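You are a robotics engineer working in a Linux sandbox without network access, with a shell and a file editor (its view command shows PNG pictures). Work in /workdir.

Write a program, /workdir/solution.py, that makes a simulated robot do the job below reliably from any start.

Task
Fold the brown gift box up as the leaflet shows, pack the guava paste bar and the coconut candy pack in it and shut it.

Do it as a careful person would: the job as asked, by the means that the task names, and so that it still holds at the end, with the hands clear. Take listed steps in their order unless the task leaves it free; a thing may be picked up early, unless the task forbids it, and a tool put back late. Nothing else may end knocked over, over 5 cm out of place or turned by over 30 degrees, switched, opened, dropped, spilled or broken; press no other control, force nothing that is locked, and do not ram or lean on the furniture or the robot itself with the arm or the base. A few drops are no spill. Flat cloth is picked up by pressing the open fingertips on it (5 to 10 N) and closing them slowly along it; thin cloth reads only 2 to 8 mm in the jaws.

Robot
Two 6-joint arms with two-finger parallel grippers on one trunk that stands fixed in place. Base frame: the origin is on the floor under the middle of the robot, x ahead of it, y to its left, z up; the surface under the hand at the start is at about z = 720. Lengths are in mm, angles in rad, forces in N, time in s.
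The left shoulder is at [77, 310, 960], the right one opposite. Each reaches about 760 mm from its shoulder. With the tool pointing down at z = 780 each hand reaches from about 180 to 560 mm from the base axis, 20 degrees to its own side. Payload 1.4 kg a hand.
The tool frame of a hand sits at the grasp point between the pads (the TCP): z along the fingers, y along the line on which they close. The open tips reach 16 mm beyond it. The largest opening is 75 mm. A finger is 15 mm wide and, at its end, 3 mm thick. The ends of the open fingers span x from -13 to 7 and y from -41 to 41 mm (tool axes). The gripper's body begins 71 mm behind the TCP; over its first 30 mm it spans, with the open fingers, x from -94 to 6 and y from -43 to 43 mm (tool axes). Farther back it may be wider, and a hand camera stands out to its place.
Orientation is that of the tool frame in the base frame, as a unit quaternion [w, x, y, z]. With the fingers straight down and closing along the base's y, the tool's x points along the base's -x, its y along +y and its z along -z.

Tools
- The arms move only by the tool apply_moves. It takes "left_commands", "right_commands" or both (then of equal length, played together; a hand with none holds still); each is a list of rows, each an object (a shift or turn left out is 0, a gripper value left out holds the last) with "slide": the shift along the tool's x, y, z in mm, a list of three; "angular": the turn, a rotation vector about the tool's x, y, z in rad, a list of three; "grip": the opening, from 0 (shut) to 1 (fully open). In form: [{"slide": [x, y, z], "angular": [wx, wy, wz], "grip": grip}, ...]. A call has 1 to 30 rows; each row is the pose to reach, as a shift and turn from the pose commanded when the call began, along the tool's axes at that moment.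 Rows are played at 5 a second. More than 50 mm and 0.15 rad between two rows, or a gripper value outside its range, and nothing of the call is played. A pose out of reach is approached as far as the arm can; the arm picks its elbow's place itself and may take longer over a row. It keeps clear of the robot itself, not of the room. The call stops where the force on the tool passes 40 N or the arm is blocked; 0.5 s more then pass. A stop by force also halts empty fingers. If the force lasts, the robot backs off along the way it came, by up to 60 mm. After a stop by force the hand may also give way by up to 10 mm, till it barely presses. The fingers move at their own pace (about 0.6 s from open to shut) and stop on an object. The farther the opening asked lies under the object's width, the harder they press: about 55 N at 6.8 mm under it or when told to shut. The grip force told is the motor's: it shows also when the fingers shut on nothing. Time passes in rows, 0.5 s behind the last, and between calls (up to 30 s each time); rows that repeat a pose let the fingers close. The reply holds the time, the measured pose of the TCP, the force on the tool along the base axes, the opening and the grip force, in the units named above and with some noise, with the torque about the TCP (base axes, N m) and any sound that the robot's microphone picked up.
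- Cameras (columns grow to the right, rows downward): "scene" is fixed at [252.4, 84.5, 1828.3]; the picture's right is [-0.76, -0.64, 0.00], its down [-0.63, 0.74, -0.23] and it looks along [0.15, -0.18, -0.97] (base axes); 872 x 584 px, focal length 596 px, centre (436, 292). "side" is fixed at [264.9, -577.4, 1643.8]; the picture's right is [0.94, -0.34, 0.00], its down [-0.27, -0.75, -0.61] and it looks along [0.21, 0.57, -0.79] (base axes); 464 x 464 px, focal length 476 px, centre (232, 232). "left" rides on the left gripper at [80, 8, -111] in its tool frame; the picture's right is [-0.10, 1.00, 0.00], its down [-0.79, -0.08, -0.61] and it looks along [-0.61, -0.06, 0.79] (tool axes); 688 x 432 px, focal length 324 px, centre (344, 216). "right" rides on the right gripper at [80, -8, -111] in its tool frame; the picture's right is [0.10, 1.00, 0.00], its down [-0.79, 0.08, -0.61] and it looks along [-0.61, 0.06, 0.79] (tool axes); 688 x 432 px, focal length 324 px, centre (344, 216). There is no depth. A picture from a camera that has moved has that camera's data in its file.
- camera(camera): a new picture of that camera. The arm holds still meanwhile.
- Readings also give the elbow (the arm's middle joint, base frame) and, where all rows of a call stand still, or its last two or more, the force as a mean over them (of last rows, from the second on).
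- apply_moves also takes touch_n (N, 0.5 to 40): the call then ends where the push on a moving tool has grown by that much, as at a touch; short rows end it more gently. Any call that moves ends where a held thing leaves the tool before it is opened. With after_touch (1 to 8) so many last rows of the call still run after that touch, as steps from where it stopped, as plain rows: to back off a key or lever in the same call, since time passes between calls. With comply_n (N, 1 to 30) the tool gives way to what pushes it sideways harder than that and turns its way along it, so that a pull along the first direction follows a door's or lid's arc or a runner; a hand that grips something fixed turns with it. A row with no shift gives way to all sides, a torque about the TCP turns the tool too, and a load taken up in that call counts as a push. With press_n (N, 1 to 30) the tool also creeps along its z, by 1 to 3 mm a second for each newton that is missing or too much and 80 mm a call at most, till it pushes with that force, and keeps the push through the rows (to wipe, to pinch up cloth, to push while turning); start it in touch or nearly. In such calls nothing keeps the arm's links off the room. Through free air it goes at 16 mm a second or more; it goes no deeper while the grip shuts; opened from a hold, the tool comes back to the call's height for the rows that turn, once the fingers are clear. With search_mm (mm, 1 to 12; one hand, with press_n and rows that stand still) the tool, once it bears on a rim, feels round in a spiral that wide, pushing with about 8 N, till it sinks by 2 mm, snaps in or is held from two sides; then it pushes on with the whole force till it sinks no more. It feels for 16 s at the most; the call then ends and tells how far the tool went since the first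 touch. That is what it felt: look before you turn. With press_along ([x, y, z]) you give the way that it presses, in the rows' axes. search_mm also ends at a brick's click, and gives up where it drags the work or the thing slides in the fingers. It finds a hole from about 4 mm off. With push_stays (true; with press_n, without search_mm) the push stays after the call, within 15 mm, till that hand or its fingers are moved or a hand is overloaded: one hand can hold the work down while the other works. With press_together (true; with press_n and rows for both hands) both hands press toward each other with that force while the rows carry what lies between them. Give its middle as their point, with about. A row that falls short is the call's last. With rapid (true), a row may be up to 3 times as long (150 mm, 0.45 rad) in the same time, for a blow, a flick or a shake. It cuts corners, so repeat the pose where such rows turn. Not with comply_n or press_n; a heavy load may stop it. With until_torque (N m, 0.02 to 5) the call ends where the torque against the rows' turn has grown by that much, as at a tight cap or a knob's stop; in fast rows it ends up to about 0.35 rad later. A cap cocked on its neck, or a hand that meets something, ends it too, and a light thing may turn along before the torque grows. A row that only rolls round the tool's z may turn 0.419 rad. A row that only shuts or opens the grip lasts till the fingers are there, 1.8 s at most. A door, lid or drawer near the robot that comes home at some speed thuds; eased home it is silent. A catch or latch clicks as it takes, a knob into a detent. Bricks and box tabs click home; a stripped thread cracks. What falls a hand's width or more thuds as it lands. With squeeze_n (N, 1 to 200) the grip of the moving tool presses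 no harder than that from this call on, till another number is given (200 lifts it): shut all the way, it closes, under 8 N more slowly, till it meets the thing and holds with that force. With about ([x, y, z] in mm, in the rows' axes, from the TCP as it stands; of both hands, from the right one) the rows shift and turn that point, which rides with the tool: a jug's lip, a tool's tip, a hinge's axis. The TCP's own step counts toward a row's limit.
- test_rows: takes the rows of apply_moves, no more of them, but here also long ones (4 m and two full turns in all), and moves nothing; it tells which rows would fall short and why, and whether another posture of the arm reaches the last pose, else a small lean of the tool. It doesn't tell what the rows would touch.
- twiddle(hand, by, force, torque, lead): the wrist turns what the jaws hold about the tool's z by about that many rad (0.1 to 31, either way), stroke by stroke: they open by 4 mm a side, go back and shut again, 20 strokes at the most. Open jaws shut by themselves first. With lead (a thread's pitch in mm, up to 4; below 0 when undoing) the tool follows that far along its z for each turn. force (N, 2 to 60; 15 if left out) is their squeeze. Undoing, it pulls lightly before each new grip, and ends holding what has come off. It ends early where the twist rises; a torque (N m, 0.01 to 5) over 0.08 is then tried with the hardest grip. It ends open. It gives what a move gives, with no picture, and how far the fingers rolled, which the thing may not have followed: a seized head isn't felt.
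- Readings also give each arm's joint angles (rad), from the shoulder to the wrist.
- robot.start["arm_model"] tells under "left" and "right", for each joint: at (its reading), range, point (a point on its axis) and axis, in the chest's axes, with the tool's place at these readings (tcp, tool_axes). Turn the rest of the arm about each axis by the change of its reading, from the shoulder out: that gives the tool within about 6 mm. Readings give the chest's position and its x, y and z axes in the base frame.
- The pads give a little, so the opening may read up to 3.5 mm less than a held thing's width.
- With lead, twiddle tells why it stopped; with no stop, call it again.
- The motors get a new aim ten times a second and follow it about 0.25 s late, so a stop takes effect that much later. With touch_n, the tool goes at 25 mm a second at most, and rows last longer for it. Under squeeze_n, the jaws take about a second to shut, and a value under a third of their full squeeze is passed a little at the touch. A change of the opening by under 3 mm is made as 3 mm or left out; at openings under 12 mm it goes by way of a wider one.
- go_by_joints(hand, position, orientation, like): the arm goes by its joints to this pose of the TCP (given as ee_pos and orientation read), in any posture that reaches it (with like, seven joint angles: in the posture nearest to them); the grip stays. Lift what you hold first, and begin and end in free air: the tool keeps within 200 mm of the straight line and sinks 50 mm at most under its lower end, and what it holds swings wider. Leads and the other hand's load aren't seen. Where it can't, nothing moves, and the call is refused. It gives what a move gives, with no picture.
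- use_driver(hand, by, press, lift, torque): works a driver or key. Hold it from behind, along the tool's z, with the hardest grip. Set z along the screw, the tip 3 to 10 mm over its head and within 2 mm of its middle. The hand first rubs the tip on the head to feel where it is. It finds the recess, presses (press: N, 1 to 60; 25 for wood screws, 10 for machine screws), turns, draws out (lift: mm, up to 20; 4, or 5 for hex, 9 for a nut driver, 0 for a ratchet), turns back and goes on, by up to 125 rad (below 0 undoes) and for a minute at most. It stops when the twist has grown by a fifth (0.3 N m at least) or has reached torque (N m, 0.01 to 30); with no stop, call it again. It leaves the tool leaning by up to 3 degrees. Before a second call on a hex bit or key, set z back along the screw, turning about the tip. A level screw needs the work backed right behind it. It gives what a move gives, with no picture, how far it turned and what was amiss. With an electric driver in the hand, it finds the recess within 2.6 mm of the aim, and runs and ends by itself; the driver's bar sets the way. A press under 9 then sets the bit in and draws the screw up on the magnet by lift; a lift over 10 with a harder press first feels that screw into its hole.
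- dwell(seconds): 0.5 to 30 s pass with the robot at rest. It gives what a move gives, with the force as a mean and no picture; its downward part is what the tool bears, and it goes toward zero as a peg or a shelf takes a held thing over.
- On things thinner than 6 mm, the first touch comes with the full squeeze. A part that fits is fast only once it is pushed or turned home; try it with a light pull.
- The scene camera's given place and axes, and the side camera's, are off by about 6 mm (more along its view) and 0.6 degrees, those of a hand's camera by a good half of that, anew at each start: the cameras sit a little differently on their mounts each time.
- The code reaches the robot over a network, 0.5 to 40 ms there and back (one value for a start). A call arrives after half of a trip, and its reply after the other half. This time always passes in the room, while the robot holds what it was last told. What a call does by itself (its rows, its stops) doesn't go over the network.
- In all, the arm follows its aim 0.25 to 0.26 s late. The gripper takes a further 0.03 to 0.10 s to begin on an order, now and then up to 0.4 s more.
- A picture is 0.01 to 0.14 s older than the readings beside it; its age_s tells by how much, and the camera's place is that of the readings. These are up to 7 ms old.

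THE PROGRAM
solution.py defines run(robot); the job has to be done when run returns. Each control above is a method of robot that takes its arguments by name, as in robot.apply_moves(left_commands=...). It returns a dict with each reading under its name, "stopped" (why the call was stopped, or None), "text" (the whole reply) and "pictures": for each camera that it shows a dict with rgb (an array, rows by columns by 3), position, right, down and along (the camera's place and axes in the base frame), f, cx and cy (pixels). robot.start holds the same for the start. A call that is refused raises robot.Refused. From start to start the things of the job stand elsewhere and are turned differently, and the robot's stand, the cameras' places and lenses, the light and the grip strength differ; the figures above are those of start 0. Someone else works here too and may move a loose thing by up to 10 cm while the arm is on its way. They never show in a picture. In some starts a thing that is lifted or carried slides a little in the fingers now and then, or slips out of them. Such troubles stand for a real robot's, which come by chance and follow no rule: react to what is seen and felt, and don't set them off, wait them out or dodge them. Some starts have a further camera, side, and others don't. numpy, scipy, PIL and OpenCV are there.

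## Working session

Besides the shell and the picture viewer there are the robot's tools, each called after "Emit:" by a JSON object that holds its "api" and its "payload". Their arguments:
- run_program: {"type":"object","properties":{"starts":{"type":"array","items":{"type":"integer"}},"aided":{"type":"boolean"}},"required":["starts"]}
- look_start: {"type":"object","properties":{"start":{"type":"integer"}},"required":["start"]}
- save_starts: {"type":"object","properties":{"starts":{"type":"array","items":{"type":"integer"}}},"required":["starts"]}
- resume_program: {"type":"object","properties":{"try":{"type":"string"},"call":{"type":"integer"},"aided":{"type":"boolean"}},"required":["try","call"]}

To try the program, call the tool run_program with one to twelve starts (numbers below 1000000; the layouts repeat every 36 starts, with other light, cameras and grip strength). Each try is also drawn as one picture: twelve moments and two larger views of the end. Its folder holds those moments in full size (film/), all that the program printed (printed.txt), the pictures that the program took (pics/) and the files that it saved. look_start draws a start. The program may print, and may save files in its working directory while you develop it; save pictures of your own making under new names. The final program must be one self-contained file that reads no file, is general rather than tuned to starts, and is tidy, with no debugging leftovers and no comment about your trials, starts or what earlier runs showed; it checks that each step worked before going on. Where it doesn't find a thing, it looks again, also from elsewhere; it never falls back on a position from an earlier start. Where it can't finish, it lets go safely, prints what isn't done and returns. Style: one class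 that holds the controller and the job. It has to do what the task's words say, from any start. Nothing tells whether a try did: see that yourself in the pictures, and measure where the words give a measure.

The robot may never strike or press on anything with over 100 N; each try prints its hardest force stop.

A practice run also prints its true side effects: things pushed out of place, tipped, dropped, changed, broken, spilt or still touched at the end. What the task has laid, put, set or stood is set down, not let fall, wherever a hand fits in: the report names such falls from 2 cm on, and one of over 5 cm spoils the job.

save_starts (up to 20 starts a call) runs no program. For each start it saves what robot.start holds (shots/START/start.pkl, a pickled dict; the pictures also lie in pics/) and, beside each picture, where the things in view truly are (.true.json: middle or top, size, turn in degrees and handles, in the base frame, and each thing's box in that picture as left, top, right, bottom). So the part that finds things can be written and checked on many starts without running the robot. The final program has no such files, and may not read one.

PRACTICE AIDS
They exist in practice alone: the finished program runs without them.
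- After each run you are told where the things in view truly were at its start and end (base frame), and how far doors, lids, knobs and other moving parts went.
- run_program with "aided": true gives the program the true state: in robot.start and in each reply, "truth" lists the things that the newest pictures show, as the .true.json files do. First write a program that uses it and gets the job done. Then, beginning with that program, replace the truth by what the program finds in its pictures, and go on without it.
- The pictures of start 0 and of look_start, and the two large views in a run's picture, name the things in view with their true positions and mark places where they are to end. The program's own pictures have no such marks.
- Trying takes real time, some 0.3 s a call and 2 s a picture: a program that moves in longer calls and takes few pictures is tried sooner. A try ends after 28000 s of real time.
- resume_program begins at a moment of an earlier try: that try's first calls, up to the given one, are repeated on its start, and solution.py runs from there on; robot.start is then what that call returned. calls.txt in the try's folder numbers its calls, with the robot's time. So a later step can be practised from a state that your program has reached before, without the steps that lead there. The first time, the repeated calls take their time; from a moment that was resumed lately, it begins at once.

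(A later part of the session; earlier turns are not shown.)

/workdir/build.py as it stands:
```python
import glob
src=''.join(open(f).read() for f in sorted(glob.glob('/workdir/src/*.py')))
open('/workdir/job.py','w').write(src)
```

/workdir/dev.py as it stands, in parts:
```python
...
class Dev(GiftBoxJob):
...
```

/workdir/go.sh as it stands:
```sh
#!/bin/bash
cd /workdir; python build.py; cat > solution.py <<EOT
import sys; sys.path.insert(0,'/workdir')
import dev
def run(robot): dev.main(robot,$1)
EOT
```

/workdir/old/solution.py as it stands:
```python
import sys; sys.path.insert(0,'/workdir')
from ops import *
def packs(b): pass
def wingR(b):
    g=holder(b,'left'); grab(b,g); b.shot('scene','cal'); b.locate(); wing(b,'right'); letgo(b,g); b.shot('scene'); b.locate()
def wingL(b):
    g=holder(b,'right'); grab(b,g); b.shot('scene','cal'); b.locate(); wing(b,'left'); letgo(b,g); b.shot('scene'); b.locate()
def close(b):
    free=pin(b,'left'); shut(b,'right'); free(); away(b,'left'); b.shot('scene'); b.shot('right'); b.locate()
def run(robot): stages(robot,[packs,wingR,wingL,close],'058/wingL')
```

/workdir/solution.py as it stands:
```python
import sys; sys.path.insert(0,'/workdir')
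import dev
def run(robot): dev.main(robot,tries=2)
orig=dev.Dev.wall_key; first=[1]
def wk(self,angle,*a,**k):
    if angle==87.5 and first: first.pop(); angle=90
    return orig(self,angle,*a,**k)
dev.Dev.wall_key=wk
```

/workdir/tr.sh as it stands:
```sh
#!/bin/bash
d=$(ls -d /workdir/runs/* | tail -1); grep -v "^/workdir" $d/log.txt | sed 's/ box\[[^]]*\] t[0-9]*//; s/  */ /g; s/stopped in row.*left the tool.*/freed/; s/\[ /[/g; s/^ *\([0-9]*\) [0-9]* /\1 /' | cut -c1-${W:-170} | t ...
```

Emit:
{"api": "resume_program", "payload": {"try": "086_start61", "call": 307, "aided": true}}

```text
start 61: the program ran to its end; ended at 637 s after 92 calls; force stops 0; side effects: sweets box front is still touched; picture: runs/093_start61/film.png
truly, at the start (base frame, mm): brown gift box middle [421.0, -197.0, 721.0], turned 120.0 degrees; guava paste bar middle [535.0, 126.0, 730.0], turned 67.0 degrees; brown gift box inside top [417.0, -199.0, 723.0], turned 120.0 degrees; coconut candy pack middle [489.0, -486.0, 729.0], turned 16.0 degrees; brown gift box left lid wing middle [329.0, -366.0, 721.0], turned to 0.0 degrees (shut 90.0, open 0.0); brown gift box tuck flap middle [211.0, -319.0, 721.0], turned to -0.0 degrees (shut 90.0, open 0.0); brown gift box left back ear middle [404.0, -331.0, 721.0], turned to 0.0 degrees (shut 90.0, open 0.0); brown gift box lid middle [278.0, -280.0, 721.0], turned to -0.0 degrees (shut 90.0, open 0.0); brown gift box left inner wall middle [515.0, -361.0, 721.0], turned to -0.0 degrees (shut 90.0, open 0.0); brown gift box back wall middle [349.0, -239.0, 721.0], turned to -0.0 degrees (shut 90.0, open 0.0); brown gift box left wall top middle [498.0, -331.0, 721.0], turned to -0.0 degrees (shut 90.0,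 open 0.0)
truly, at the end (base frame, mm): brown gift box middle [428.0, 7.0, 722.0], turned -89.0 degrees; guava paste bar middle [523.0, 415.0, 730.0], turned 1.0 degrees; brown gift box inside top [432.0, 7.0, 723.0], turned -89.0 degrees; coconut candy pack middle [489.0, -486.0, 729.0], turned 16.0 degrees; brown gift box right wall top middle [430.0, -78.0, 784.0], turned to 94.8 degrees (shut 90.0, open 0.0); brown gift box right inner wall middle [430.0, -75.0, 753.0], turned to 84.5 degrees (shut 90.0, open 0.0); brown gift box right outer wall middle [430.0, -82.0, 753.0], turned to 89.6 degrees (shut 90.0, open 0.0); brown gift box front wall middle [377.0, 6.0, 753.0], turned to 89.5 degrees (shut 90.0, open 0.0); brown gift box right back ear middle [459.0, -78.0, 752.0], turned to 89.4 degrees (shut 90.0, open 0.0); brown gift box back wall middle [481.0, 8.0, 753.0], turned to 88.9 degrees (shut 90.0, open 0.0); brown gift box right lid wing middle [488.0, -92.0, 834.0], turned to -0.8 degrees (shut 90.0, open 0.0); brown gift box lid middle [486.0, 8.0, 834.0], turned to -4.0 degrees (shut 90.0, open 0.0); brown gift box left back ear middle [457.0, 94.0, 752.0], turned to 86.1 degrees (shut 90.0, open 0.0); brown gift box left front ear middle [375.0, 114.0, 752.0], turned to 0.1 degrees (shut 90.0, open 0.0); brown gift box tuck flap middle [486.0, 8.0, 911.0], turned to 12.8 degrees (shut 90.0, open 0.0); brown gift box left outer wall middle [427.0, 127.0, 722.0], turned to 0.5 degrees (shut 90.0, open 0.0)
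truly, parts that move: brown gift box left lid wing turns from 90 (shut) to 0 (open) degrees: 0 at the start, 0 to 0.3 on the way, 0.3 at the end; brown gift box tuck flap turns from 90 (shut) to 0 (open) degrees: -0 at the start, -0 to 12.8 on the way, 12.8 at the end; brown gift box left back ear turns from 90 (shut) to 0 (open) degrees: 0 at the start, -38.3 to 147.2 on the way, 86.1 at the end; brown gift box lid turns from 90 (shut) to 0 (open) degrees: -0 at the start, -4.3 to -0 on the way, -4 at the end; brown gift box left inner wall turns from 90 (shut) to 0 (open) degrees: -0 at the start, -0 to 0.1 on the way, 0.1 at the end; brown gift box back wall turns from 90 (shut) to 0 (open) degrees: -0 at the start, -0 to 89 on the way, 88.9 at the end; brown gift box left wall top turns from 90 (shut) to 0 (open) degrees: -0 at the start, -0.1 to -0 on the way, -0.1 at the end; brown gift box left front ear turns from 90 (shut) to 0 (open) degrees: 0.1 at the start, 0.1 to 0.1 on the way, 0.1 at the end
```

```bash
cd /workdir; W=170 ./tr.sh 12; ./go.sh "verbose=('raise_back',),split=4,tries=1"
```

```text
353 !! ['heard: click']
360 obs build_side [412.9 -1.2 -90. ] r[-2.4 1.1 1.2] err[-3.7 -5.5 -0.5] Lbe=-37 lid=-4 back=88 Rstrip=95(-7) Rinner=84(+8) Rfe=90 front=91
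360 ck 360
360 ## fold the left back ear panel cpu 2
365 obs fold_ear/hold_box/release_box [413.2 -1.1 -89.5] l[1.1 -0.5 1. ] err[-4.8 -5.1 -0.5] tuck=13(+3) Lbe=-37 Rbe=89 Router=90 Rstrip=95(-7) Rinner=84(+8)
368 obs hold_box/grip_wall/look_again [413. -0.8 -89.6] r[0.2 0. 1. ] err[-4.6 -4.8 -1. ] tuck=13 lid=-4 back=89 Rbe=89 Router=90 Rstrip=95(-7) Rinner=84(+8) front=90
378 obs fold_ear/hold_box [423.5 1.8 -90. ] l[1. -0.5 1.4] err[-5. -5.2 -1. ] tuck=13(+3) lid=-4 back=89 Rbe=89 Router=90 Rstrip=95(-7) Rinner=84(+8) front=89
381 obs fold_ear/look_again [423.8 1.9 -89.9] l[0.3 -2.1 2.4] err[-4.7 -5.1 -0.9] Lbe=-37 back=89 Rbe=89 Router=90 Rstrip=95(-7) Rinner=84(+8) front=89
399 obs fold_ear [423.7 1.6 -90. ] l[1.2 -0.4 1.6] err[-4.8 -5.4 -1.1] tuck=13(+3) Lbe=86 lid=-4 back=89 Rbe=89 Router=90 Rstrip=95(-7) Rinner=84(+8) front=90
399 ck 399
399 ## fold the left front ear panel cpu 4
399 END cpu 4
```

Emit:
{"api": "resume_program", "payload": {"try": "086_start61", "call": 172, "aided": true}}

```text
start 61: the program ran to its end; ended at 322 s after 42 calls; force stops 1, the hardest at 40 N; side effects: none; picture: runs/094_start61/film.png
truly, at the start (base frame, mm): brown gift box middle [421.0, -197.0, 721.0], turned 120.0 degrees; guava paste bar middle [535.0, 126.0, 730.0], turned 67.0 degrees; brown gift box inside top [417.0, -199.0, 723.0], turned 120.0 degrees; coconut candy pack middle [489.0, -486.0, 729.0], turned 16.0 degrees; brown gift box left lid wing middle [329.0, -366.0, 721.0], turned to 0.0 degrees (shut 90.0, open 0.0); brown gift box tuck flap middle [211.0, -319.0, 721.0], turned to -0.0 degrees (shut 90.0, open 0.0); brown gift box left back ear middle [404.0, -331.0, 721.0], turned to 0.0 degrees (shut 90.0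, open 0.0); brown gift box lid middle [278.0, -280.0, 721.0], turned to -0.0 degrees (shut 90.0, open 0.0); brown gift box left inner wall middle [515.0, -361.0, 721.0], turned to -0.0 degrees (shut 90.0, open 0.0); brown gift box back wall middle [349.0, -239.0, 721.0], turned to -0.0 degrees (shut 90.0, open 0.0); brown gift box left wall top middle [498.0, -331.0, 721.0], turned to -0.0 degrees (shut 90.0, open 0.0)
truly, at the end (base frame, mm): brown gift box middle [397.0, 86.0, 721.0], turned 174.0 degrees; guava paste bar middle [523.0, 415.0, 730.0], turned 1.0 degrees; brown gift box inside top [396.0, 82.0, 723.0], turned 174.0 degrees; coconut candy pack middle [489.0, -486.0, 729.0], turned 16.0 degrees; brown gift box front wall middle [405.0, 165.0, 735.0], turned to 25.1 degrees (shut 90.0, open 0.0); brown gift box right front ear middle [298.0, 176.0, 735.0], turned to 1.1 degrees (shut 90.0, open 0.0); brown gift box left front ear middle [512.0, 153.0, 734.0], turned to -0.1 degrees (shut 90.0, open 0.0); brown gift box tuck flap middle [388.0, 8.0, 909.0], turned to 16.6 degrees (shut 90.0, open 0.0); brown gift box right outer wall middle [277.0, 99.0, 722.0], turned to 0.0 degrees (shut 90.0, open 0.0); brown gift box lid middle [389.0, 14.0, 833.0], turned to 0.1 degrees (shut 90.0, open 0.0); brown gift box right lid wing middle [289.0, 25.0, 832.0], turned to 0.6 degrees (shut 90.0, open 0.0); brown gift box right wall top middle [243.0, 103.0, 721.0], turned to -0.8 degrees (shut 90.0, open 0.0); brown gift box back wall middle [390.0, 29.0, 753.0], turned to 79.3 degrees (shut 90.0, open 0.0); brown gift box right inner wall middle [209.0, 106.0, 721.0], turned to -0.6 degrees (shut 90.0, open 0.0); brown gift box left lid wing middle [488.0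, 4.0, 832.0], turned to 0.3 degrees (shut 90.0, open 0.0); brown gift box right back ear middle [284.0, 36.0, 750.0], turned to -13.2 degrees (shut 90.0, open 0.0)
truly, parts that move: brown gift box left lid wing turns from 90 (shut) to 0 (open) degrees: 0 at the start, 0 to 0.3 on the way, 0.3 at the end; brown gift box tuck flap turns from 90 (shut) to 0 (open) degrees: -0 at the start, -0 to 43 on the way, 16.6 at the end; brown gift box left back ear turns from 90 (shut) to 0 (open) degrees: 0 at the start, -28.9 to 0.1 on the way, -13.3 at the end; brown gift box lid turns from 90 (shut) to 0 (open) degrees: -0 at the start, -8.7 to 12.4 on the way, 0.1 at the end; brown gift box left inner wall turns from 90 (shut) to 0 (open) degrees: -0 at the start, -0 to -0 on the way, 0 at the end; brown gift box back wall turns from 90 (shut) to 0 (open) degrees: -0 at the start, -0.2 to 147.4 on the way, 79.3 at the end; brown gift box left wall top turns from 90 (shut) to 0 (open) degrees: -0 at the start, -0 to 0.2 on the way, 0.2 at the end; brown gift box left outer wall turns from 90 (shut) to 0 (open) degrees: -0 at the start, -0 to 1 on the way, 0.8 at the end
```

```bash
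cd /workdir; grep -v "^/workdir" runs/094_start61/log.txt | sed 's/  */ /g; s/\[ /[/g; s/^ *\([0-9]*\) [0-9]* /\1 /; s/raise_back//' | cut -c1-170; for d in runs/083_* runs/086_*; do echo -n "$(basename $d | sed s/start//) "; grep -E "obs raise_back " $d/log.txt | grep -oE " back=[0-9]+" | tr '\n' ' '; done
```

```text
172 ck 172
172 ## fold the back panel cpu 1
177 obs /look_again [395.4 -4.2 176.5] l[0.5 0.6 0.6] r[0.9 -1.3 0.8] err[-4.9 -4.7 -0.6] tuck=20 front=28
178 .  l[7.2 -44.5 4.8] lag[-6.9 9.6 6.1] w0.0 box[400.5 -0.2 177.4] t0 tuck=20 front=26
179 .  l[5.1 -35.1 2.4] lag[9.1 -10.2 -27.9] w0.0 box[400.5 -0.8 177.4] t0 
180 .  l[7.3 -38.2 -1.2] lag[35. -46. -80.8] w0.0 box[400.5 -0.8 177.4] t0 
181 .  l[9.6 -38.1 -4.3] lag[39.7 -55.9 -91.7] w0.0 box[400.5 -0.8 177.4] t0 
182 .  r[-0.5 295.4 11.9] lag[0.7 -1.5 2.1] w0.0 box[400.5 -0.8 177.4] t0 
183 .  r[-0.9 250. 2. ] lag[1. -3.5 4.5] w0.0 box[400.5 -0.8 177.4] t0 
184 .  r[2.1 221.3 17.9] lag[-2. -10.8 8.6] w0.0 box[400.5 -0.8 177.4] t0 tuck=39 lid=4 back=2
185 .  r[1.8 185.7 44.5] lag[-1.6 -5.2 11. ] w0.0 box[400.5 -0.5 177.6] t0 tuck=24 lid=12 back=14
186 .  r[0.2 173.2 61.3] lag[-0.1 -6.7 10.1] w0.0 box[400.5 -0.5 177.6] t0 tuck=21 lid=12 back=21
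187 .  r[0.6 143.8 72.4] lag[0.7 -5.9 12. ] w0.0 box[400.5 -0.2 177.4] t0 tuck=19 lid=10 back=34
188 .  r[1.2 130.1 78.4] lag[0.6 -6.5 12.5] w0.0 box[400.5 -0.2 177.4] t0 lid=9 back=41
189 .  r[0.7 99.3 86.1] lag[1.3 -5. 8.8] w0.0 box[400.5 -0.2 177.4] t0 lid=7 back=59
190 .  r[-0. 75.7 80.2] lag[1.9 -5.5 7.3] w0.0 box[400.5 -0.2 177.4] t0 lid=5 back=73
191 .  r[1.4 55.6 69.6] lag[0.6 -5.7 7.6] w0.0 box[400.5 -0.2 177.4] t0 lid=3 back=87
192 .  r[0.9 40. 63.3] lag[-0.1 -4.9 3.2] w0.0 box[400.5 -0.2 177.4] t0 lid=2 back=101
193 .  r[1.3 24.6 57.7] lag[-1.1 0.6 -3.3] w0.0 box[400.5 -0.2 177.4] t0 back=116
194 .  r[-0.4 19.9 47.3] lag[-0.1 1.6 -4. ] w0.0 box[400.5 -0.2 177.4] t0 back=126
195 .  r[-0.3 13.4 39.8] lag[5. 3.5 -9. ] w0.0 box[400.5 -0.2 177.4] t0 Lbe=-1 back=135 Rbe=-1
196 .  r[0.2 10.5 34.6] lag[10.4 8.3 -22. ] w0.0 box[400.5 -0.2 177.4] t0 Lbe=-11 lid=-0 back=140 Rbe=-11
197 .  r[0.8 8.4 30.8] lag[16.2 16.8 -36.8] w0.0 box[400.5 -0.2 177.4] t0 tuck=17 Lbe=-20 lid=-5 back=144 Rbe=-20
198 .  r[1. 6.9 27.2] lag[21.7 26.1 -47.3] w0.0 box[400.5 -0.2 177.4] t0 tuck=15 Lbe=-28 lid=-9 back=147 Rbe=-28
200 .  r[-0. 7.3 32.1] lag[4.9 4.4 -11.4] w0.0 box[400.5 -0.2 177.4] t0 lid=-6 back=146
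201 .  r[-0.5 21.6 43.9] lag[0.7 1.4 3.4] w0.0 box[400.5 -0.2 177.4] t0 tuck=16 Lbe=-13 lid=-1 back=128 Rbe=-13
202 .  r[0.1 49.3 52.4] lag[0.1 0.5 3.1] w0.0 box[400.5 -0.2 177.4] t0 back=96
203 .  r[2. 83.4 46.9] lag[-1.8 1.2 3.4] w0.0 box[400.5 -0.2 177.4] t0 back=86
204 .  r[0.2 129.9 43. ] lag[-0. 1.6 3.5] w0.0 box[400.5 -0.2 177.4] t0 
205 .  r[2.4 176.2 51. ] lag[-2.1 2. 5.4] w0.0 box[400.5 -0.2 177.4] t0 
206 .  r[2.1 200.1 56.1] lag[-2. 1.3 5.4] w0.0 box[400.5 -0.2 177.4] t0 
207 .  l[5.5 -35.6 1.4] lag[15.9 -19.4 -41.1] w0.0 box[400.5 -0.2 177.4] t0 
208 .  l[10.3 -45.2 5.5] lag[-10. 4.4 10.7] w0.0 box[393. 9.2 176.2] t1 Louter=1
209 .  l[9. -106.8 54.9] lag[-8.8 6.8 14.7] w0.0 box[397.8 71. 177.3] t3 
210 .  l[10.2 -121.8 68.9] lag[-10. 7. 14.] w0.0 box[397.2 85.5 177.1] t4 back=85
214 obs  [392.8 80.9 173. ] l[0.9 2.1 0.8] r[0.3 -0.2 0.8] err[-3.7 -5.1 -0.7] tuck=17 lid=0(-4) back=79 Rbe=-13(-6) front=25
214 ck 214
214 ## fold the right back ear panel cpu 3
214 END cpu 3
083_37  back=88 083_39  back=93 083_41  back=94 083_44  back=93 083_45  back=91 083_47  back=93 083_48  back=93 083_49  back=93 083_50  back=93 083_51  back=87 083_52  back=93 083_57  back=94 086_39  back=93 086_56  back=94 086_58  back=94 086_59  back=88 086_61  back=41  back=93 086_63  back=93 086_64  back=87 086_66 086_68  back=94 086_69  back=89 086_70  back=92 086_71  back=93 
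```

View /workdir/runs/094_start61/film.png

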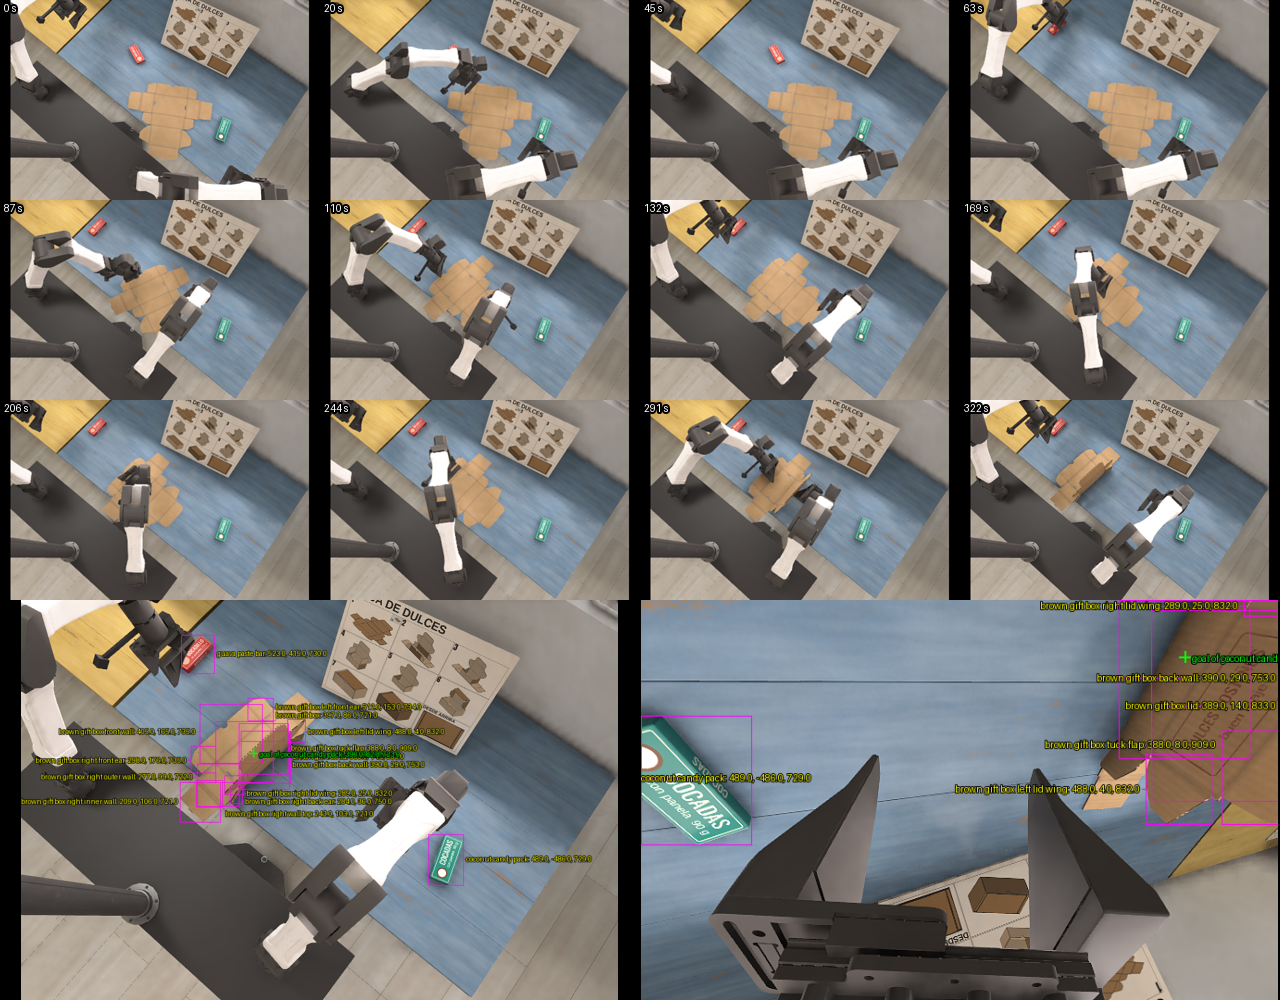

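```bash
cd /workdir; ls runs/094_start61/pics | tail; ls runs/094_start61/film; tail -45 runs/094_start61/calls.txt | tr '\n' ';'
```

```text
209_left.json
209_left.png
210_right.json
210_right.png
247_scene.json
247_scene.png
248_left.json
248_left.png
249_right.json
249_right.png
00_0s.png
01_20s.png
02_45s.png
03_63s.png
04_87s.png
05_110s.png
06_132s.png
07_169s.png
08_206s.png
09_244s.png
10_291s.png
11_322s.png
170 270.6 s camera;171 270.7 s camera;172 270.8 s camera;173 274.2 s apply_moves;174 275.9 s apply_moves;175 275.9 s camera;176 276.0 s camera;177 276.1 s camera;178 277.6 s apply_moves;179 279.0 s apply_moves;180 280.3 s apply_moves;181 281.0 s apply_moves;182 282.4 s apply_moves;183 283.5 s apply_moves;184 284.9 s apply_moves;185 286.2 s apply_moves;186 287.2 s apply_moves;187 288.5 s apply_moves;188 289.4 s apply_moves;189 290.8 s apply_moves;190 292.1 s apply_moves;191 293.2 s apply_moves;192 294.4 s apply_moves;193 295.4 s apply_moves;194 296.4 s apply_moves;195 297.7 s apply_moves;196 299.1 s apply_moves;197 300.4 s apply_moves;198 301.7 s apply_moves;199 306.3 s dwell;200 307.6 s apply_moves;201 308.9 s apply_moves;202 310.3 s apply_moves;203 311.7 s apply_moves;204 313.1 s apply_moves;205 314.4 s apply_moves;206 315.3 s apply_moves;207 316.7 s apply_moves;208 318.0 s apply_moves;209 319.4 s apply_moves;210 320.1 s apply_moves;211 322.1 s apply_moves;212 322.1 s camera;213 322.2 s camera;214 322.2 s camera;
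```

```bash
cd /workdir; ./go.sh "verbose=('raise_back',),split=4,tries=1"; cat >> solution.py <<'EOF'
ot=dev.Dev.trace
def tr(self,hands):
    if self.robot.n>=206: self.o['shots']=('scene','left','right')
    ot(self,hands)
dev.Dev.trace=tr
EOF
```

```text
(no output)
```

Emit:
{"api": "resume_program", "payload": {"try": "086_start61", "call": 172, "aided": true}}

```text
start 61: the program ran to its end; ended at 323 s after 57 calls; force stops 0; side effects: none; picture: runs/095_start61/film.png
truly, at the start (base frame, mm): brown gift box middle [421.0, -197.0, 721.0], turned 120.0 degrees; guava paste bar middle [535.0, 126.0, 730.0], turned 67.0 degrees; brown gift box inside top [417.0, -199.0, 723.0], turned 120.0 degrees; coconut candy pack middle [489.0, -486.0, 729.0], turned 16.0 degrees; brown gift box left lid wing middle [329.0, -366.0, 721.0], turned to 0.0 degrees (shut 90.0, open 0.0); brown gift box tuck flap middle [211.0, -319.0, 721.0], turned to -0.0 degrees (shut 90.0, open 0.0); brown gift box left back ear middle [404.0, -331.0, 721.0], turned to 0.0 degrees (shut 90.0, open 0.0); brown gift box lid middle [278.0, -280.0, 721.0], turned to -0.0 degrees (shut 90.0, open 0.0); brown gift box left inner wall middle [515.0, -361.0, 721.0], turned to -0.0 degrees (shut 90.0, open 0.0); brown gift box back wall middle [349.0, -239.0, 721.0], turned to -0.0 degrees (shut 90.0, open 0.0); brown gift box left wall top middle [498.0, -331.0, 721.0], turned to -0.0 degrees (shut 90.0, open 0.0)
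truly, at the end (base frame, mm): brown gift box middle [399.0, 1.0, 721.0], turned 178.0 degrees; guava paste bar middle [523.0, 415.0, 730.0], turned 1.0 degrees; brown gift box inside top [399.0, -2.0, 723.0], turned 178.0 degrees; coconut candy pack middle [489.0, -486.0, 729.0], turned 16.0 degrees; brown gift box tuck flap middle [397.0, -58.0, 911.0], turned to 16.3 degrees (shut 90.0, open 0.0); brown gift box lid middle [397.0, -59.0, 834.0], turned to -0.5 degrees (shut 90.0, open 0.0); brown gift box left lid wing middle [497.0, -63.0, 834.0], turned to 0.3 degrees (shut 90.0, open 0.0); brown gift box right lid wing middle [297.0, -55.0, 834.0], turned to 0.6 degrees (shut 90.0, open 0.0); brown gift box front wall middle [402.0, 81.0, 735.0], turned to 25.4 degrees (shut 90.0, open 0.0); brown gift box back wall middle [397.0, -52.0, 753.0], turned to 85.6 degrees (shut 90.0, open 0.0); brown gift box right front ear middle [295.0, 84.0, 734.0], turned to 0.1 degrees (shut 90.0, open 0.0); brown gift box left back ear middle [504.0, -62.0, 751.0], turned to -13.0 degrees (shut 90.0, open 0.0); brown gift box right back ear middle [290.0, -53.0, 751.0], turned to -13.0 degrees (shut 90.0, open 0.0); brown gift box left front ear middle [510.0, 76.0, 734.0], turned to 0.0 degrees (shut 90.0, open 0.0); brown gift box right outer wall middle [279.0, 6.0, 722.0], turned to 0.0 degrees (shut 90.0, open 0.0); brown gift box left outer wall middle [519.0, -3.0, 722.0], turned to 0.0 degrees (shut 90.0, open 0.0)
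truly, parts that move: brown gift box left lid wing turns from 90 (shut) to 0 (open) degrees: 0 at the start, 0 to 0.3 on the way, 0.3 at the end; brown gift box tuck flap turns from 90 (shut) to 0 (open) degrees: -0 at the start, -0 to 26.1 on the way, 16.3 at the end; brown gift box left back ear turns from 90 (shut) to 0 (open) degrees: 0 at the start, -27.9 to 0.1 on the way, -13 at the end; brown gift box lid turns from 90 (shut) to 0 (open) degrees: -0 at the start, -8.4 to 12.1 on the way, -0.5 at the end; brown gift box left inner wall turns from 90 (shut) to 0 (open) degrees: -0 at the start, -0 to -0 on the way, 0 at the end; brown gift box back wall turns from 90 (shut) to 0 (open) degrees: -0 at the start, -0 to 147.1 on the way, 85.6 at the end; brown gift box left wall top turns from 90 (shut) to 0 (open) degrees: -0 at the start, -0 to -0 on the way, -0 at the end; brown gift box right lid wing turns from 90 (shut) to 0 (open) degrees: 0.6 at the start, 0.6 to 0.6 on the way, 0.6 at the end
```

```bash
cd /workdir; for d in runs/083_* runs/086_* ; do grep -E "obs shut_lid " $d/log.txt | sed -E 's/  */ /g' | awk -v d=$(basename $d) '{s=""; for(i=1;i<=NF;i++) if($i ~ /^(lid|tuck|Lwing|Rwing)=/) s=s" "$i; print d,$1,s}'; done; cat src/d_sight.py | sed -n '/def observe/,/def spot_pack/p'; cat ov.py
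```

```text
083_start44 596  Lwing=94 Rwing=99(-3)
083_start45 581  Rwing=95 Lwing=95
083_start49 603  Lwing=94 Rwing=97
083_start50 622  Rwing=97 Lwing=98(-3)
083_start52 594  Lwing=97(-3) Rwing=93
083_start57 568  Lwing=93 Rwing=94(-5)
086_start39 577  Rwing=97 Lwing=97
086_start56 574  Rwing=95 Lwing=95
086_start58 574  Rwing=95 Lwing=96
086_start59 566  Lwing=96 lid=91(-5) Rwing=96(-4)
086_start59 578  Lwing=96 lid=92(-5) Rwing=96(-5)
086_start59 590  Lwing=96 lid=92(-5) Rwing=96(-5)
086_start59 602  Lwing=96 lid=92(-5) Rwing=96(-6)
086_start63 556  Lwing=96(-3) Rwing=94(+3)
086_start64 613  Rwing=98 lid=92(-5) Lwing=97(-3)
086_start64 625  Rwing=98 lid=92(+3) Lwing=97(-3)
086_start68 584  Lwing=96 Rwing=97(-5)
086_start69 578  Lwing=97(+3) lid=91(+5) Rwing=99
086_start70 615  Rwing=96 Lwing=94
086_start71 574  Lwing=96 Rwing=98
    def observe(self, *hands, unsure=()):
        """Updates the box from new pictures, and each given arm's model for the place where it stands.

        unsure: the creases that may have changed much.
        """
        for hand in hands:
            if hand != self.holder():
                self.error[hand] = self.calibrated[hand].copy()
        self.update_poses()
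        views = [self.view(camera) for camera in ('scene', *hands)]
        self.fit_box(views, unsure)
        self.scene = views[0]
        if self.grasp:
            self.grasp['crease'] = inv(self.pose[self.holder()]) @ self.hinge('front', 0)
        return views

    def fit_box(self, views, unsure):
        box, scene = self.box, views[0]
        if not self.grasp:
            yaws = place_of(box['pose'])[2] + np.arange(-40, 41, 5)
            near = (norm(MAP - box['pose'][:2, 3]) < 420) & (MAP[..., 0] < self.table['leaflet'][0] - 8)
            (box, [(*_, support)]), (elsewhere, [(*_, rival)]) = (
                self.fit([scene], 'box', {**box, 'pose': pose}, {}, (6, 4, 3), (8, 5))
                for pose in (box['pose'], self.search(scene, 'box', box, yaws, near)[0]))
            box = elsewhere if rival > support + 8 else box
        for ranges in ((10, 6, 4, 3, 3), (6, 4, 3)):
            spread = {name: 4 for name, angle in box['angles'].items() if angle and name not in self.fixed()}
            slack = [(1e-3, 1e-3)] + [(2.5, 0.7)] * (len(views) - 1)
            fitted, cameras = self.fit(views, 'box', box, spread, ranges, (4, 2), slack)
            seen = [{**view, 'pose': pose} for view, (pose, _, _) in zip(views, cameras)]
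            box, unsure = self.sweep(seen, fitted, [name for name in unsure if name not in self.fixed()]), ()
            if box is fitted:
                break
        self.box.update(box)
        for view, (pose, _, _) in zip(views[1:], cameras[1:]):
            if view['camera'] != self.holder():
                self.correct_arm(view['camera'], pose @ inv(view['pose']))

    def fixed(self):
        """The creases that a hand or a locked side wall holds at a known angle."""
        names = ['front'] * bool(self.grasp or self.latched) + ['back'] * bool(self.latched)
        return names + [f'{side} {name}' for side in self.latched for name in SIDE_CREASES]

    def correct_arm(self, hand, change):
        base = self.arm[hand]['points'][0]
        pose = change @ twist(self.error[hand][6:12], base)
        self.error[hand][6:12] = np.r_[at(pose, base) - base, turn_of(pose[:3, :3])]
        self.update_poses()

    def look_again(self, *hands):
        """A last look before a hand touches the box; a box that has been moved calls for a new approach."""
        before = self.box['pose']
        self.observe(*hands)
        if np.abs(place_of(inv(before) @ self.box['pose'])).max() > 10:
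            raise Setback('the box has been moved')

    def spot_pack(self, name, view, near=None):
from dev import *
import util
def draw(j,view,rgb,thing=None,k=2,crop=True,size=(600,450)):
    thing=thing or j.box; e=j.edges(view,thing)
    P=j.frames(thing); allp=project(view,np.vstack([at(p,np.c_[o[3],np.zeros(len(o[3]))]) for p,o in zip(P,thing['shape']['panels'].values())]))
    lo=np.clip(allp.min(0)-25,0,None); hi=np.minimum(allp.max(0)+25,rgb.shape[1::-1])
    if (hi-lo<40).any() or not crop: lo=np.zeros(2); hi=np.array(rgb.shape[1::-1])
    k=min(size[0]/(hi-lo)[0],size[1]/(hi-lo)[1])
    im=cv2.warpAffine(rgb,np.array([[k,0,-k*lo[0]],[0,k,-k*lo[1]]]),size,flags=cv2.INTER_CUBIC)
    im=np.clip(im*1.35,0,255).astype(np.uint8)
    for p,f in zip(e['pixels'],e['free']): cv2.circle(im,tuple(np.round((p-lo)*k*8).astype(int)),9,(255,255,0) if f else (255,0,255),-1,cv2.LINE_AA,3)
    return im
def refit(f,setter=None,args=None):
    j,v,r=load(f); keep={}
    if setter: setter(j,r)
    fit=j.fit
    def spy(views,*a,**k):
        out=fit(views,*a,**k); keep['c']=out[1]; return out
    j.fit=spy; j.fit_box(v,*(args or r['args']))
    v=[{**a,'pose':c[0]} for a,c in zip(v,keep['c'])]
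    return j,v,r
if __name__=='__main__':
    ims=[]
    for a in sys.argv[1:]:
        n,c=a.split(':'); j,v,r=refit(glob.glob('runs/%s*/rec/obs%03d.pkl'%(n,int(c)))[0])
        print(a,{short(k):round(x) for k,x in j.box['angles'].items() if abs(x)>2})
        ims+=[draw(j,w,p[1]['rgb']) for w,p in zip(v,r['pics'])]
    util.sheet(ims,3,'ov')
```

```bash
cd /workdir; cat src/c_vision.py
```

```text
    # ---- Vision. A thing is a dict with its shape, its pose on the table and its creases' angles.

    def frames(self, thing):
        """The pose of each panel, as a map from the flat blank's coordinates."""
        shape, poses = thing['shape'], {}
        for name, (parent, point, (x, y), _) in shape['panels'].items():
            if parent is None:
                poses[name] = thing['pose'] @ frame(np.eye(3), (0, 0, shape['half']))
            else:
                rotation = turn(np.radians(thing['angles'][name]) * np.array([y, -x, 0]))
                poses[name] = poses[parent] @ frame(rotation, (*point, 0), (*point, 0))
        return np.array(list(poses.values()))

    @staticmethod
    def inside(shape, local):
        """How far points (panel, point, xy) lie outside their panels' outlines."""
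        planes = shape['planes']
        return (local[..., :2] @ planes[:, :, :2].transpose(0, 2, 1) + planes[:, None, :, 2]).max(-1)

    def distance(self, thing, points):
        poses = self.frames(thing)
        local = (points - poses[:, None, :3, 3]) @ poses[:, :3, :3]
        beside = np.maximum(self.inside(thing['shape'], local), 0)
        return np.hypot(beside, np.maximum(np.abs(local[..., 2]) - thing['shape']['half'], 0)).min(0)

    def view(self, camera):
        """Takes a picture and prepares it for fitting."""
        return self.prepare(camera, self.take(self.robot.camera(camera=camera))['pictures'][camera])

    def prepare(self, camera, picture):
        rgb = cv2.GaussianBlur(picture['rgb'].astype(np.float32), (0, 0), 0.9)
        log = np.log(rgb + 8)
        warm, green = log[..., 0] - log[..., 2], log[..., 1] - (log[..., 0] + log[..., 2]) / 2
        light = log.mean(-1)
        blue = warm < np.percentile(warm, 20)
        level = np.median(light[blue])

        def ramp(value, low, high):
            return np.clip((value - low) / (high - low), 0, 1)

        plain = ramp(np.abs(green - 0.03), 0.17, 0.09)
        table = ramp(warm, 0.0, -0.13) * plain
        card = ramp(warm, 0.2, 0.4) * plain
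        red, teal = ramp(green, -0.07, -0.15), ramp(green, 0.09, 0.15) * ramp(warm, 0.25, 0.1)
        white = ramp(light - level, 0.2, 0.4) * ramp(np.abs(warm - 0.08), 0.28, 0.18)
        evidence = {'box': card - np.maximum.reduce([table, red, teal, 0.5 * white]), 'table': table}
        for name, own, other in zip(PACKS, (red, teal), (teal, red)):
            evidence[name] = np.maximum(own, 0.6 * white) - np.maximum.reduce([table, other, card])
        scale = cv2.blur(rgb.mean(-1), (7, 7))[..., None] + 15
        given = frame(axes(picture['along'], np.array(picture['down'], float)), picture['position'])
        pose = self.camera_pose(camera, self.pose.get(camera, given))
        balls = np.vstack([self.balls(hand, self.q[hand], self.opening(hand)) for hand in HANDS])
        balls = balls[norm(balls[:, :3] - pose[:3, 3]) > balls[:, 3] + 30]
        view = dict(camera=camera, pose=pose, given=given, f=picture['f'], log=log, evidence=evidence, balls=balls,
                    centre=np.array([picture['cx'], picture['cy']]) - 0.5, clear=np.ones(light.shape, np.uint8),
                    slopes=[np.gradient(rgb, axis=axis) / scale for axis in (1, 0)])
        view['silhouette'] = np.where(self.against_table(view), evidence['box'], np.minimum(evidence['box'], 0))
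        depths = (balls[:, :3] - pose[:3, 3]) @ pose[:3, 2]
        for pixel, radius, depth in zip(project(view, balls[:, :3]), balls[:, 3], depths):
            if depth > 20:
                cv2.circle(view['clear'], pixel.astype(int).tolist(), int((1.15 * radius + 1) * view['f'] / depth), 0, -1)
        return view

    def against_table(self, view):
        """The pixels whose background is the table, and not the leaflet or the room with their card-like colours."""
        if not self.table:
            return True
        pose, pixels = view['pose'], np.dstack(np.indices(view['clear'].shape)[::-1])
        rays = ((pixels - view['centre']) / view['f']) @ pose[:3, :2].T + pose[:3, 2]
        x, y = (pose[k, 3] + rays[..., k] * (pose[2, 3] - TABLE) / np.maximum(-rays[..., 2], 1e-3) for k in (0, 1))
        return (x < self.table['leaflet'][0] - 8) & (y > self.table['sides'][0]) & (y < self.table['sides'][1])

    def camera_pose(self, camera, pose):
        """The true pose of a camera, from its hand's pose or from the pose that is given for it."""
        if camera in HANDS:
            return pose @ twist(self.error[camera][12:], TIP) @ self.mount[camera]
        return pose @ twist(self.error.get(camera, np.zeros(6)), np.zeros(3))

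    @staticmethod
    def hidden(view, points):
        """Whether an arm stands between the camera and each point."""
        eye = view['pose'][:3, 3]
        centres, radii = view['balls'][:, :3] - eye, view['balls'][:, 3]
        along = unit(points - eye) @ centres.T
        miss = (centres ** 2).sum(1) - along ** 2
        return ((miss < (1.15 * radii + 1) ** 2) & (along > 0) & (along < norm(points - eye)[:, None] + radii)).any(1)

    def edges(self, view, thing):
        """The points of the thing's edges that the camera should see, and their normals in the picture."""
        shape, poses, eye = thing['shape'], self.frames(thing), view['pose'][:3, 3]
        owner = shape['owner']
        rotations = poses[owner, :3, :3]
        points = np.einsum('nij,nj->ni', rotations, shape['points']) + poses[owner, :3, 3]
        outward, face = np.einsum('nij,nj->ni', rotations, shape['normals']), rotations[:, :, 2]
        across = unit(cross(cross(face, outward), points - eye))
        across *= np.sign((across * outward).sum(1))[:, None]
        points += shape['half'] * np.sign((across * face).sum(1))[:, None] * face
        pixels = project(view, points)
        depth = (points - eye) @ view['pose'][:3, 2]
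        keep = (depth > 40) & (np.abs(pixels - view['centre']) < view['centre'] - 5).all(1)
        keep[keep] = ~self.hidden(view, points[keep])
        owner, points, across, face, pixels, depth = (v[keep] for v in (owner, points, across, face, pixels, depth))
        origin = ((eye - poses[:, None, :3, 3]) @ poses[:, :3, :3])

        def first_hit(offset):
            rays = points + across * (offset * depth / view['f'] + 0.5)[:, None] - eye
            local = rays @ poses[:, :3, :3]
            reach = -origin[..., 2] / (local[..., 2] + 1e-9)
            hit = (reach > 0) & (self.inside(shape, origin + reach[..., None] * local) <= 0)
            hit[owner, np.arange(len(owner))] = False
            gap = np.where(hit, (reach - 1) * norm(rays), np.inf)
            return gap.min(0), gap.argmin(0)

        (near, behind), (far, _) = first_hit(2), first_hit(6)
        free = np.isinf(near) & np.isinf(far)
        parallel = np.abs((face * poses[behind, :3, 2]).sum(1)) > 0.85
        inner = np.isfinite(near) & (near > -6) & ~(parallel & (near < 10))
        keep = (free | inner) & (first_hit(-1)[0] > -8)
        normals = unit(across @ view['pose'][:3, :2])
        return dict(owner=owner[keep], points=points[keep], pixels=pixels[keep], normals=normals[keep],
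                    free=free[keep])

    @staticmethod
    def contrast(view, name, edges, offsets):
        """How much each edge point, shifted by each offset along its normal, looks like an edge."""
        normal = edges['normals'][:, None]
        spots = edges['pixels'][:, None] + offsets[:, None] * normal
        gx, gy = (sample(slope, spots) for slope in view['slopes'])
        nx, ny = normal[..., :1], normal[..., 1:]
        strength = norm(gx * nx + gy * ny) - 0.7 * norm(gx * ny - gy * nx)
        within, beyond = (sample(view['evidence'][name], spots + s * normal) for s in (-2.5, 2.5))
        fits = np.where(edges['free'][:, None], (within - beyond) / 1.2, np.minimum(within, beyond) + 0.4)
        return np.maximum(strength, 0) * np.clip(fits, 0, 1)

    def fit(self, views, name, thing, spread, ranges, shift=(0, 0), slack=None):
        """Moves the thing, its creases and the cameras till its edges lie on those in the pictures.

        spread: how far each crease's angle may be off; shift: the same for the thing's place (mm,
        degrees); slack: the same for each view's camera. Returns the thing, and for each view the
        camera's pose, the pictures' weight on that pose and the number of edge points found.
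        """
        shape = thing['shape']
        slack = slack or [(1e-3, 1e-3)] * len(views)
        creases = [shape['names'].index(crease) for crease in spread]
        sigma = np.r_[shift[0], shift[0], np.radians([shift[1], *spread.values()]),
                      np.repeat(np.array(slack) * (1, np.pi / 180), 3)] + 1e-6
        first, x = 3 + len(spread), np.zeros(len(sigma))
        pivot = thing['pose'][:3, 3]

        def state():
            angles = {crease: thing['angles'][crease] + d for crease, d in zip(spread, np.degrees(x[3:]))}
            pose = twist(np.r_[x[:2], 0, 0, 0, x[2]], pivot) @ thing['pose']
            cameras = [twist(step, at(view['pose'], FOCUS)) @ view['pose']
                       for step, view in zip(x[first:].reshape(-1, 6), views)]
            return {**thing, 'pose': pose, 'angles': {**thing['angles'], **angles}}, cameras

        for reach in ranges:
            now, cameras = state()
            poses, rows, misses, weights, counts = self.frames(now), [], [], [], []
            for i, (view, camera) in enumerate(zip(views, cameras)):
                view = {**view, 'pose': camera}
                edges = self.edges(view, now)
                counts.append(0)
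                if len(edges['free']) < 5:
                    continue
                offsets = np.arange(-reach - 1.5, reach + 1.6, 0.5)
                strength = self.contrast(view, name, edges, offsets)
                best = (strength * (1 - 0.6 * (offsets / (reach + 2)) ** 2)).argmax(1)
                peak = strength[np.arange(len(best)), best]
                share = np.maximum(strength - 0.6 * peak[:, None], 0) * (np.abs(offsets - offsets[best, None]) < 2.1)
                weight = np.clip((peak - 0.02) / 0.05, 0, 1) * np.where(edges['free'], 1, 0.3 * (reach < 7))
                local = at(inv(camera), edges['points'])
                normal = edges['normals']
                pull = np.c_[normal, -(normal * local[:, :2]).sum(1) / local[:, 2]] @ camera[:3, :3].T
                pull *= view['f'] / local[:, 2:]
                row = np.zeros((len(pull), len(x)))
                row[:, :2], row[:, 2] = pull[:, :2], cross(edges['points'] - pivot, pull)[:, 2]
                for column, k in enumerate(creases, 3):
                    _, point, (dx, dy), _ = shape['panels'][shape['names'][k]]
                    moment = cross(edges['points'] - at(poses[k], (*point, 0)), pull)
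                    row[:, column] = moment @ poses[k, :3, :3] @ (dy, -dx, 0) * shape['moves'][edges['owner'], k]
                centre = at(camera, FOCUS)
                row[:, first + 6 * i:first + 6 * i + 6] = -np.c_[pull, cross(edges['points'] - centre, pull)]
                rows.append(row)
                misses.append(share @ offsets / (share.sum(1) + 1e-9))
                weights.append(weight)
                counts[-1] = int((weight * (np.abs(misses[-1]) < 1.5)).sum())
            if not rows:
                normal_matrix = np.zeros((len(x), len(x)))
                break
            jacobian, miss, weight = np.vstack(rows), np.concatenate(misses), np.concatenate(weights)
            step = np.zeros(len(x))
            for _ in range(6):
                robust = weight / (1 + ((miss - jacobian @ step) / (0.5 + reach / 5)) ** 2) / (2 + reach)
                normal_matrix = jacobian.T @ (robust[:, None] * jacobian)
                step = np.linalg.solve(normal_matrix + np.diag(sigma ** -2.0),
                                       jacobian.T @ (robust * miss) - x / sigma ** 2)
            x += step
        now, cameras = state()
        blocks = [normal_matrix[k:k + 6, k:k + 6] for k in range(first, len(x), 6)]
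        return now, list(zip(cameras, blocks, counts))

    def agreement(self, views, box):
        """How well the box's silhouette and edges agree with the pictures."""
        outlines = [at(pose, np.c_[outline, np.zeros(len(outline))])
                    for pose, (*_, outline) in zip(self.frames(box), BOX['panels'].values())]
        total = 0
        for view in views:
            mask = np.zeros_like(view['clear'])
            for outline in outlines:
                cv2.fillPoly(mask, [np.round(4 * project(view, outline)).astype(np.int32)], 1, shift=2)
            pixel = norm(box['pose'][:3, 3] - view['pose'][:3, 3]) / view['f']
            total += view['silhouette'][mask & view['clear'] > 0].sum() * pixel ** 2 / 30
            edges = self.edges(view, box)
            if len(edges['free']):
                strength = self.contrast(view, 'box', edges, np.arange(-1.5, 1.6, 0.75)).max(1)
                total += (np.clip((strength - 0.03) / 0.08, 0, 1) - np.where(edges['free'], 0.5, 0.3)).sum()
        return total

    def sweep(self, views, box, creases):
        """Tries each crease over the range where it can be, and changes it where the pictures clearly speak for that."""
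        best = self.agreement(views, box)
        for _ in range(3):
            before = box
            for crease in creases:
                low, high = CREASE_RANGES[crease.split()[-1]]
                high = high if crease in self.begun else 13
                trials = [{**box, 'angles': {**box['angles'], crease: angle}} for angle in np.arange(low, high, 4.0)]
                scores = [self.agreement(views, trial) for trial in trials]
                if max(scores) > best + 7:
                    box, best = trials[np.argmax(scores)], max(scores)
            if box is before:
                break
        return box

    def plan_view(self, view, name, height=0.0):
        """A layer of evidence as seen on a level plane, on the table's map; 0 where an arm hides it."""
        points = np.dstack([MAP, np.full(MAP.shape[:2], TABLE + height)])
        layer = sample(view['evidence'][name] * view['clear'], project(view, points))
        layer[(points - view['pose'][:3, 3]) @ view['pose'][:3, 2] < 30] = 0
        return layer

    def search(self, view, name, thing, yaws, allowed=None):
        """Looks for the thing all over the table; returns its best pose and how well that matches."""
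        height = 2 * thing['shape']['half']
        layer, eye = self.plan_view(view, name, height), view['pose'][:3, 3]
        if allowed is not None:
            layer = np.where(allowed, layer, np.minimum(layer, 0))
        size = 76 if name == 'box' else 22
        layer = cv2.copyMakeBorder(layer.astype(np.float32), *[size] * 4, cv2.BORDER_CONSTANT, value=0)
        x, y, _ = place_of(thing['pose'])
        best = -1.0, thing['pose']
        for yaw in yaws:
            mask = np.zeros((2 * size + 1,) * 2, np.uint8)
            poses = self.frames({**thing, 'pose': on_table(x, y, yaw)})
            for pose, (*_, outline) in zip(poses, thing['shape']['panels'].values()):
                rays = at(pose, np.c_[outline, np.full(len(outline), thing['shape']['half'])]) - eye
                shadow = (eye + rays * (TABLE + height - eye[2]) / rays[:, 2:])[:, :2] - (x, y)
                cv2.fillPoly(mask, [np.round((shadow[:, ::-1] / CELL + size) * 4).astype(np.int32)], 1, shift=2)
            rim = cv2.dilate(mask, np.ones((9, 9), np.uint8)) - mask
            template = (mask - 0.6 * rim).astype(np.float32)
            score = cv2.matchTemplate(layer, template / np.abs(template).sum(), cv2.TM_CCORR)
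            spot = np.unravel_index(score.argmax(), score.shape)
            if score[spot] > best[0]:
                best = score[spot], on_table(*MAP[spot], yaw)
        return best[1], best[0]

    def survey(self, view):
        """Finds the table's edges and the foot of the leaflet."""
        blue = self.plan_view(view, 'table') > 0.5
        plane = np.dstack([MAP, np.full(blue.shape, TABLE)])
        bright = sample(view['log'].mean(-1), project(view, plane))
        blue &= bright > np.median(bright[blue]) - 0.5
        blue = cv2.morphologyEx(blue.astype(np.uint8), cv2.MORPH_OPEN, np.ones((4, 4), np.uint8)) > 0
        xs, ys = MAP[:, 0, 0], MAP[0, :, 1]
        front = xs[np.argmax(blue[:, np.abs(ys) < 450].mean(1) > 0.15)]
        sideways = ys[blue[(xs > front) & (xs < front + 300)].mean(0) > 0.15]
        points = plane.reshape(-1, 3)
        covered = np.zeros(blue.size, bool)
        for thing in self.things.values():
            near = norm(points - thing['pose'][:3, 3]) < 300
            covered[near] |= self.distance(thing, points[near]) < 14
        covered = covered.reshape(blue.shape) | (sample(view['clear'], project(view, plane)) == 0)
        rest = ~blue & ~covered & (bright > np.median(bright[blue]) - 0.4) & (MAP[..., 0] > front + 380)
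        rest &= (MAP[..., 0] < front + 560) & (np.abs(MAP[..., 1]) < 400)
        rest = cv2.morphologyEx(rest.astype(np.uint8), cv2.MORPH_OPEN, np.ones((5, 5), np.uint8))
        count, labels, stats, _ = cv2.connectedComponentsWithStats(rest)
        leaflet = front + 430, -330, 330
        if count > 1 and stats[1:, 4].max() > 600:
            cells = MAP[labels == 1 + stats[1:, 4].argmax()]
            foot = np.percentile(cells[:, 0], 0.5)
            low = cells[cells[:, 0] < foot + 90, 1]
            leaflet = foot, min(low.min(), low.max() - 440), max(low.max(), low.min() + 440)
        sideways = [*sideways, *(self.table['sides'] if self.table else ())]
        self.table = dict(front=front, sides=(min(sideways), max(sideways)), leaflet=leaflet)
```

```bash
cd /workdir; python ov.py 086_start59:566 086_start64:613 086_start69:578
```

```text
086_start59:566 {'front': 89, 'back': 89, 'lid': 86, 'tuck': 99, 'Louter': 90, 'Router': 90, 'Lstrip': 88, 'Rstrip': 88, 'Linner': 92, 'Rinner': 92, 'Lfe': 90, 'Rfe': 90, 'Lbe': 90, 'Rbe': 90, 'Lwing': 96, 'Rwing': 92}
086_start64:613 {'front': 89, 'back': 89, 'lid': 86, 'tuck': 99, 'Louter': 90, 'Router': 90, 'Lstrip': 88, 'Rstrip': 88, 'Linner': 92, 'Rinner': 92, 'Lfe': 90, 'Rfe': 90, 'Lbe': 90, 'Rbe': 90, 'Lwing': 95, 'Rwing': 97}
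086_start69:578 {'front': 89, 'back': 89, 'lid': 97, 'tuck': 84, 'Louter': 90, 'Router': 90, 'Lstrip': 88, 'Rstrip': 88, 'Linner': 92, 'Rinner': 92, 'Lfe': 90, 'Rfe': 90, 'Lbe': 90, 'Rbe': 90, 'Lwing': 99, 'Rwing': 96}
```

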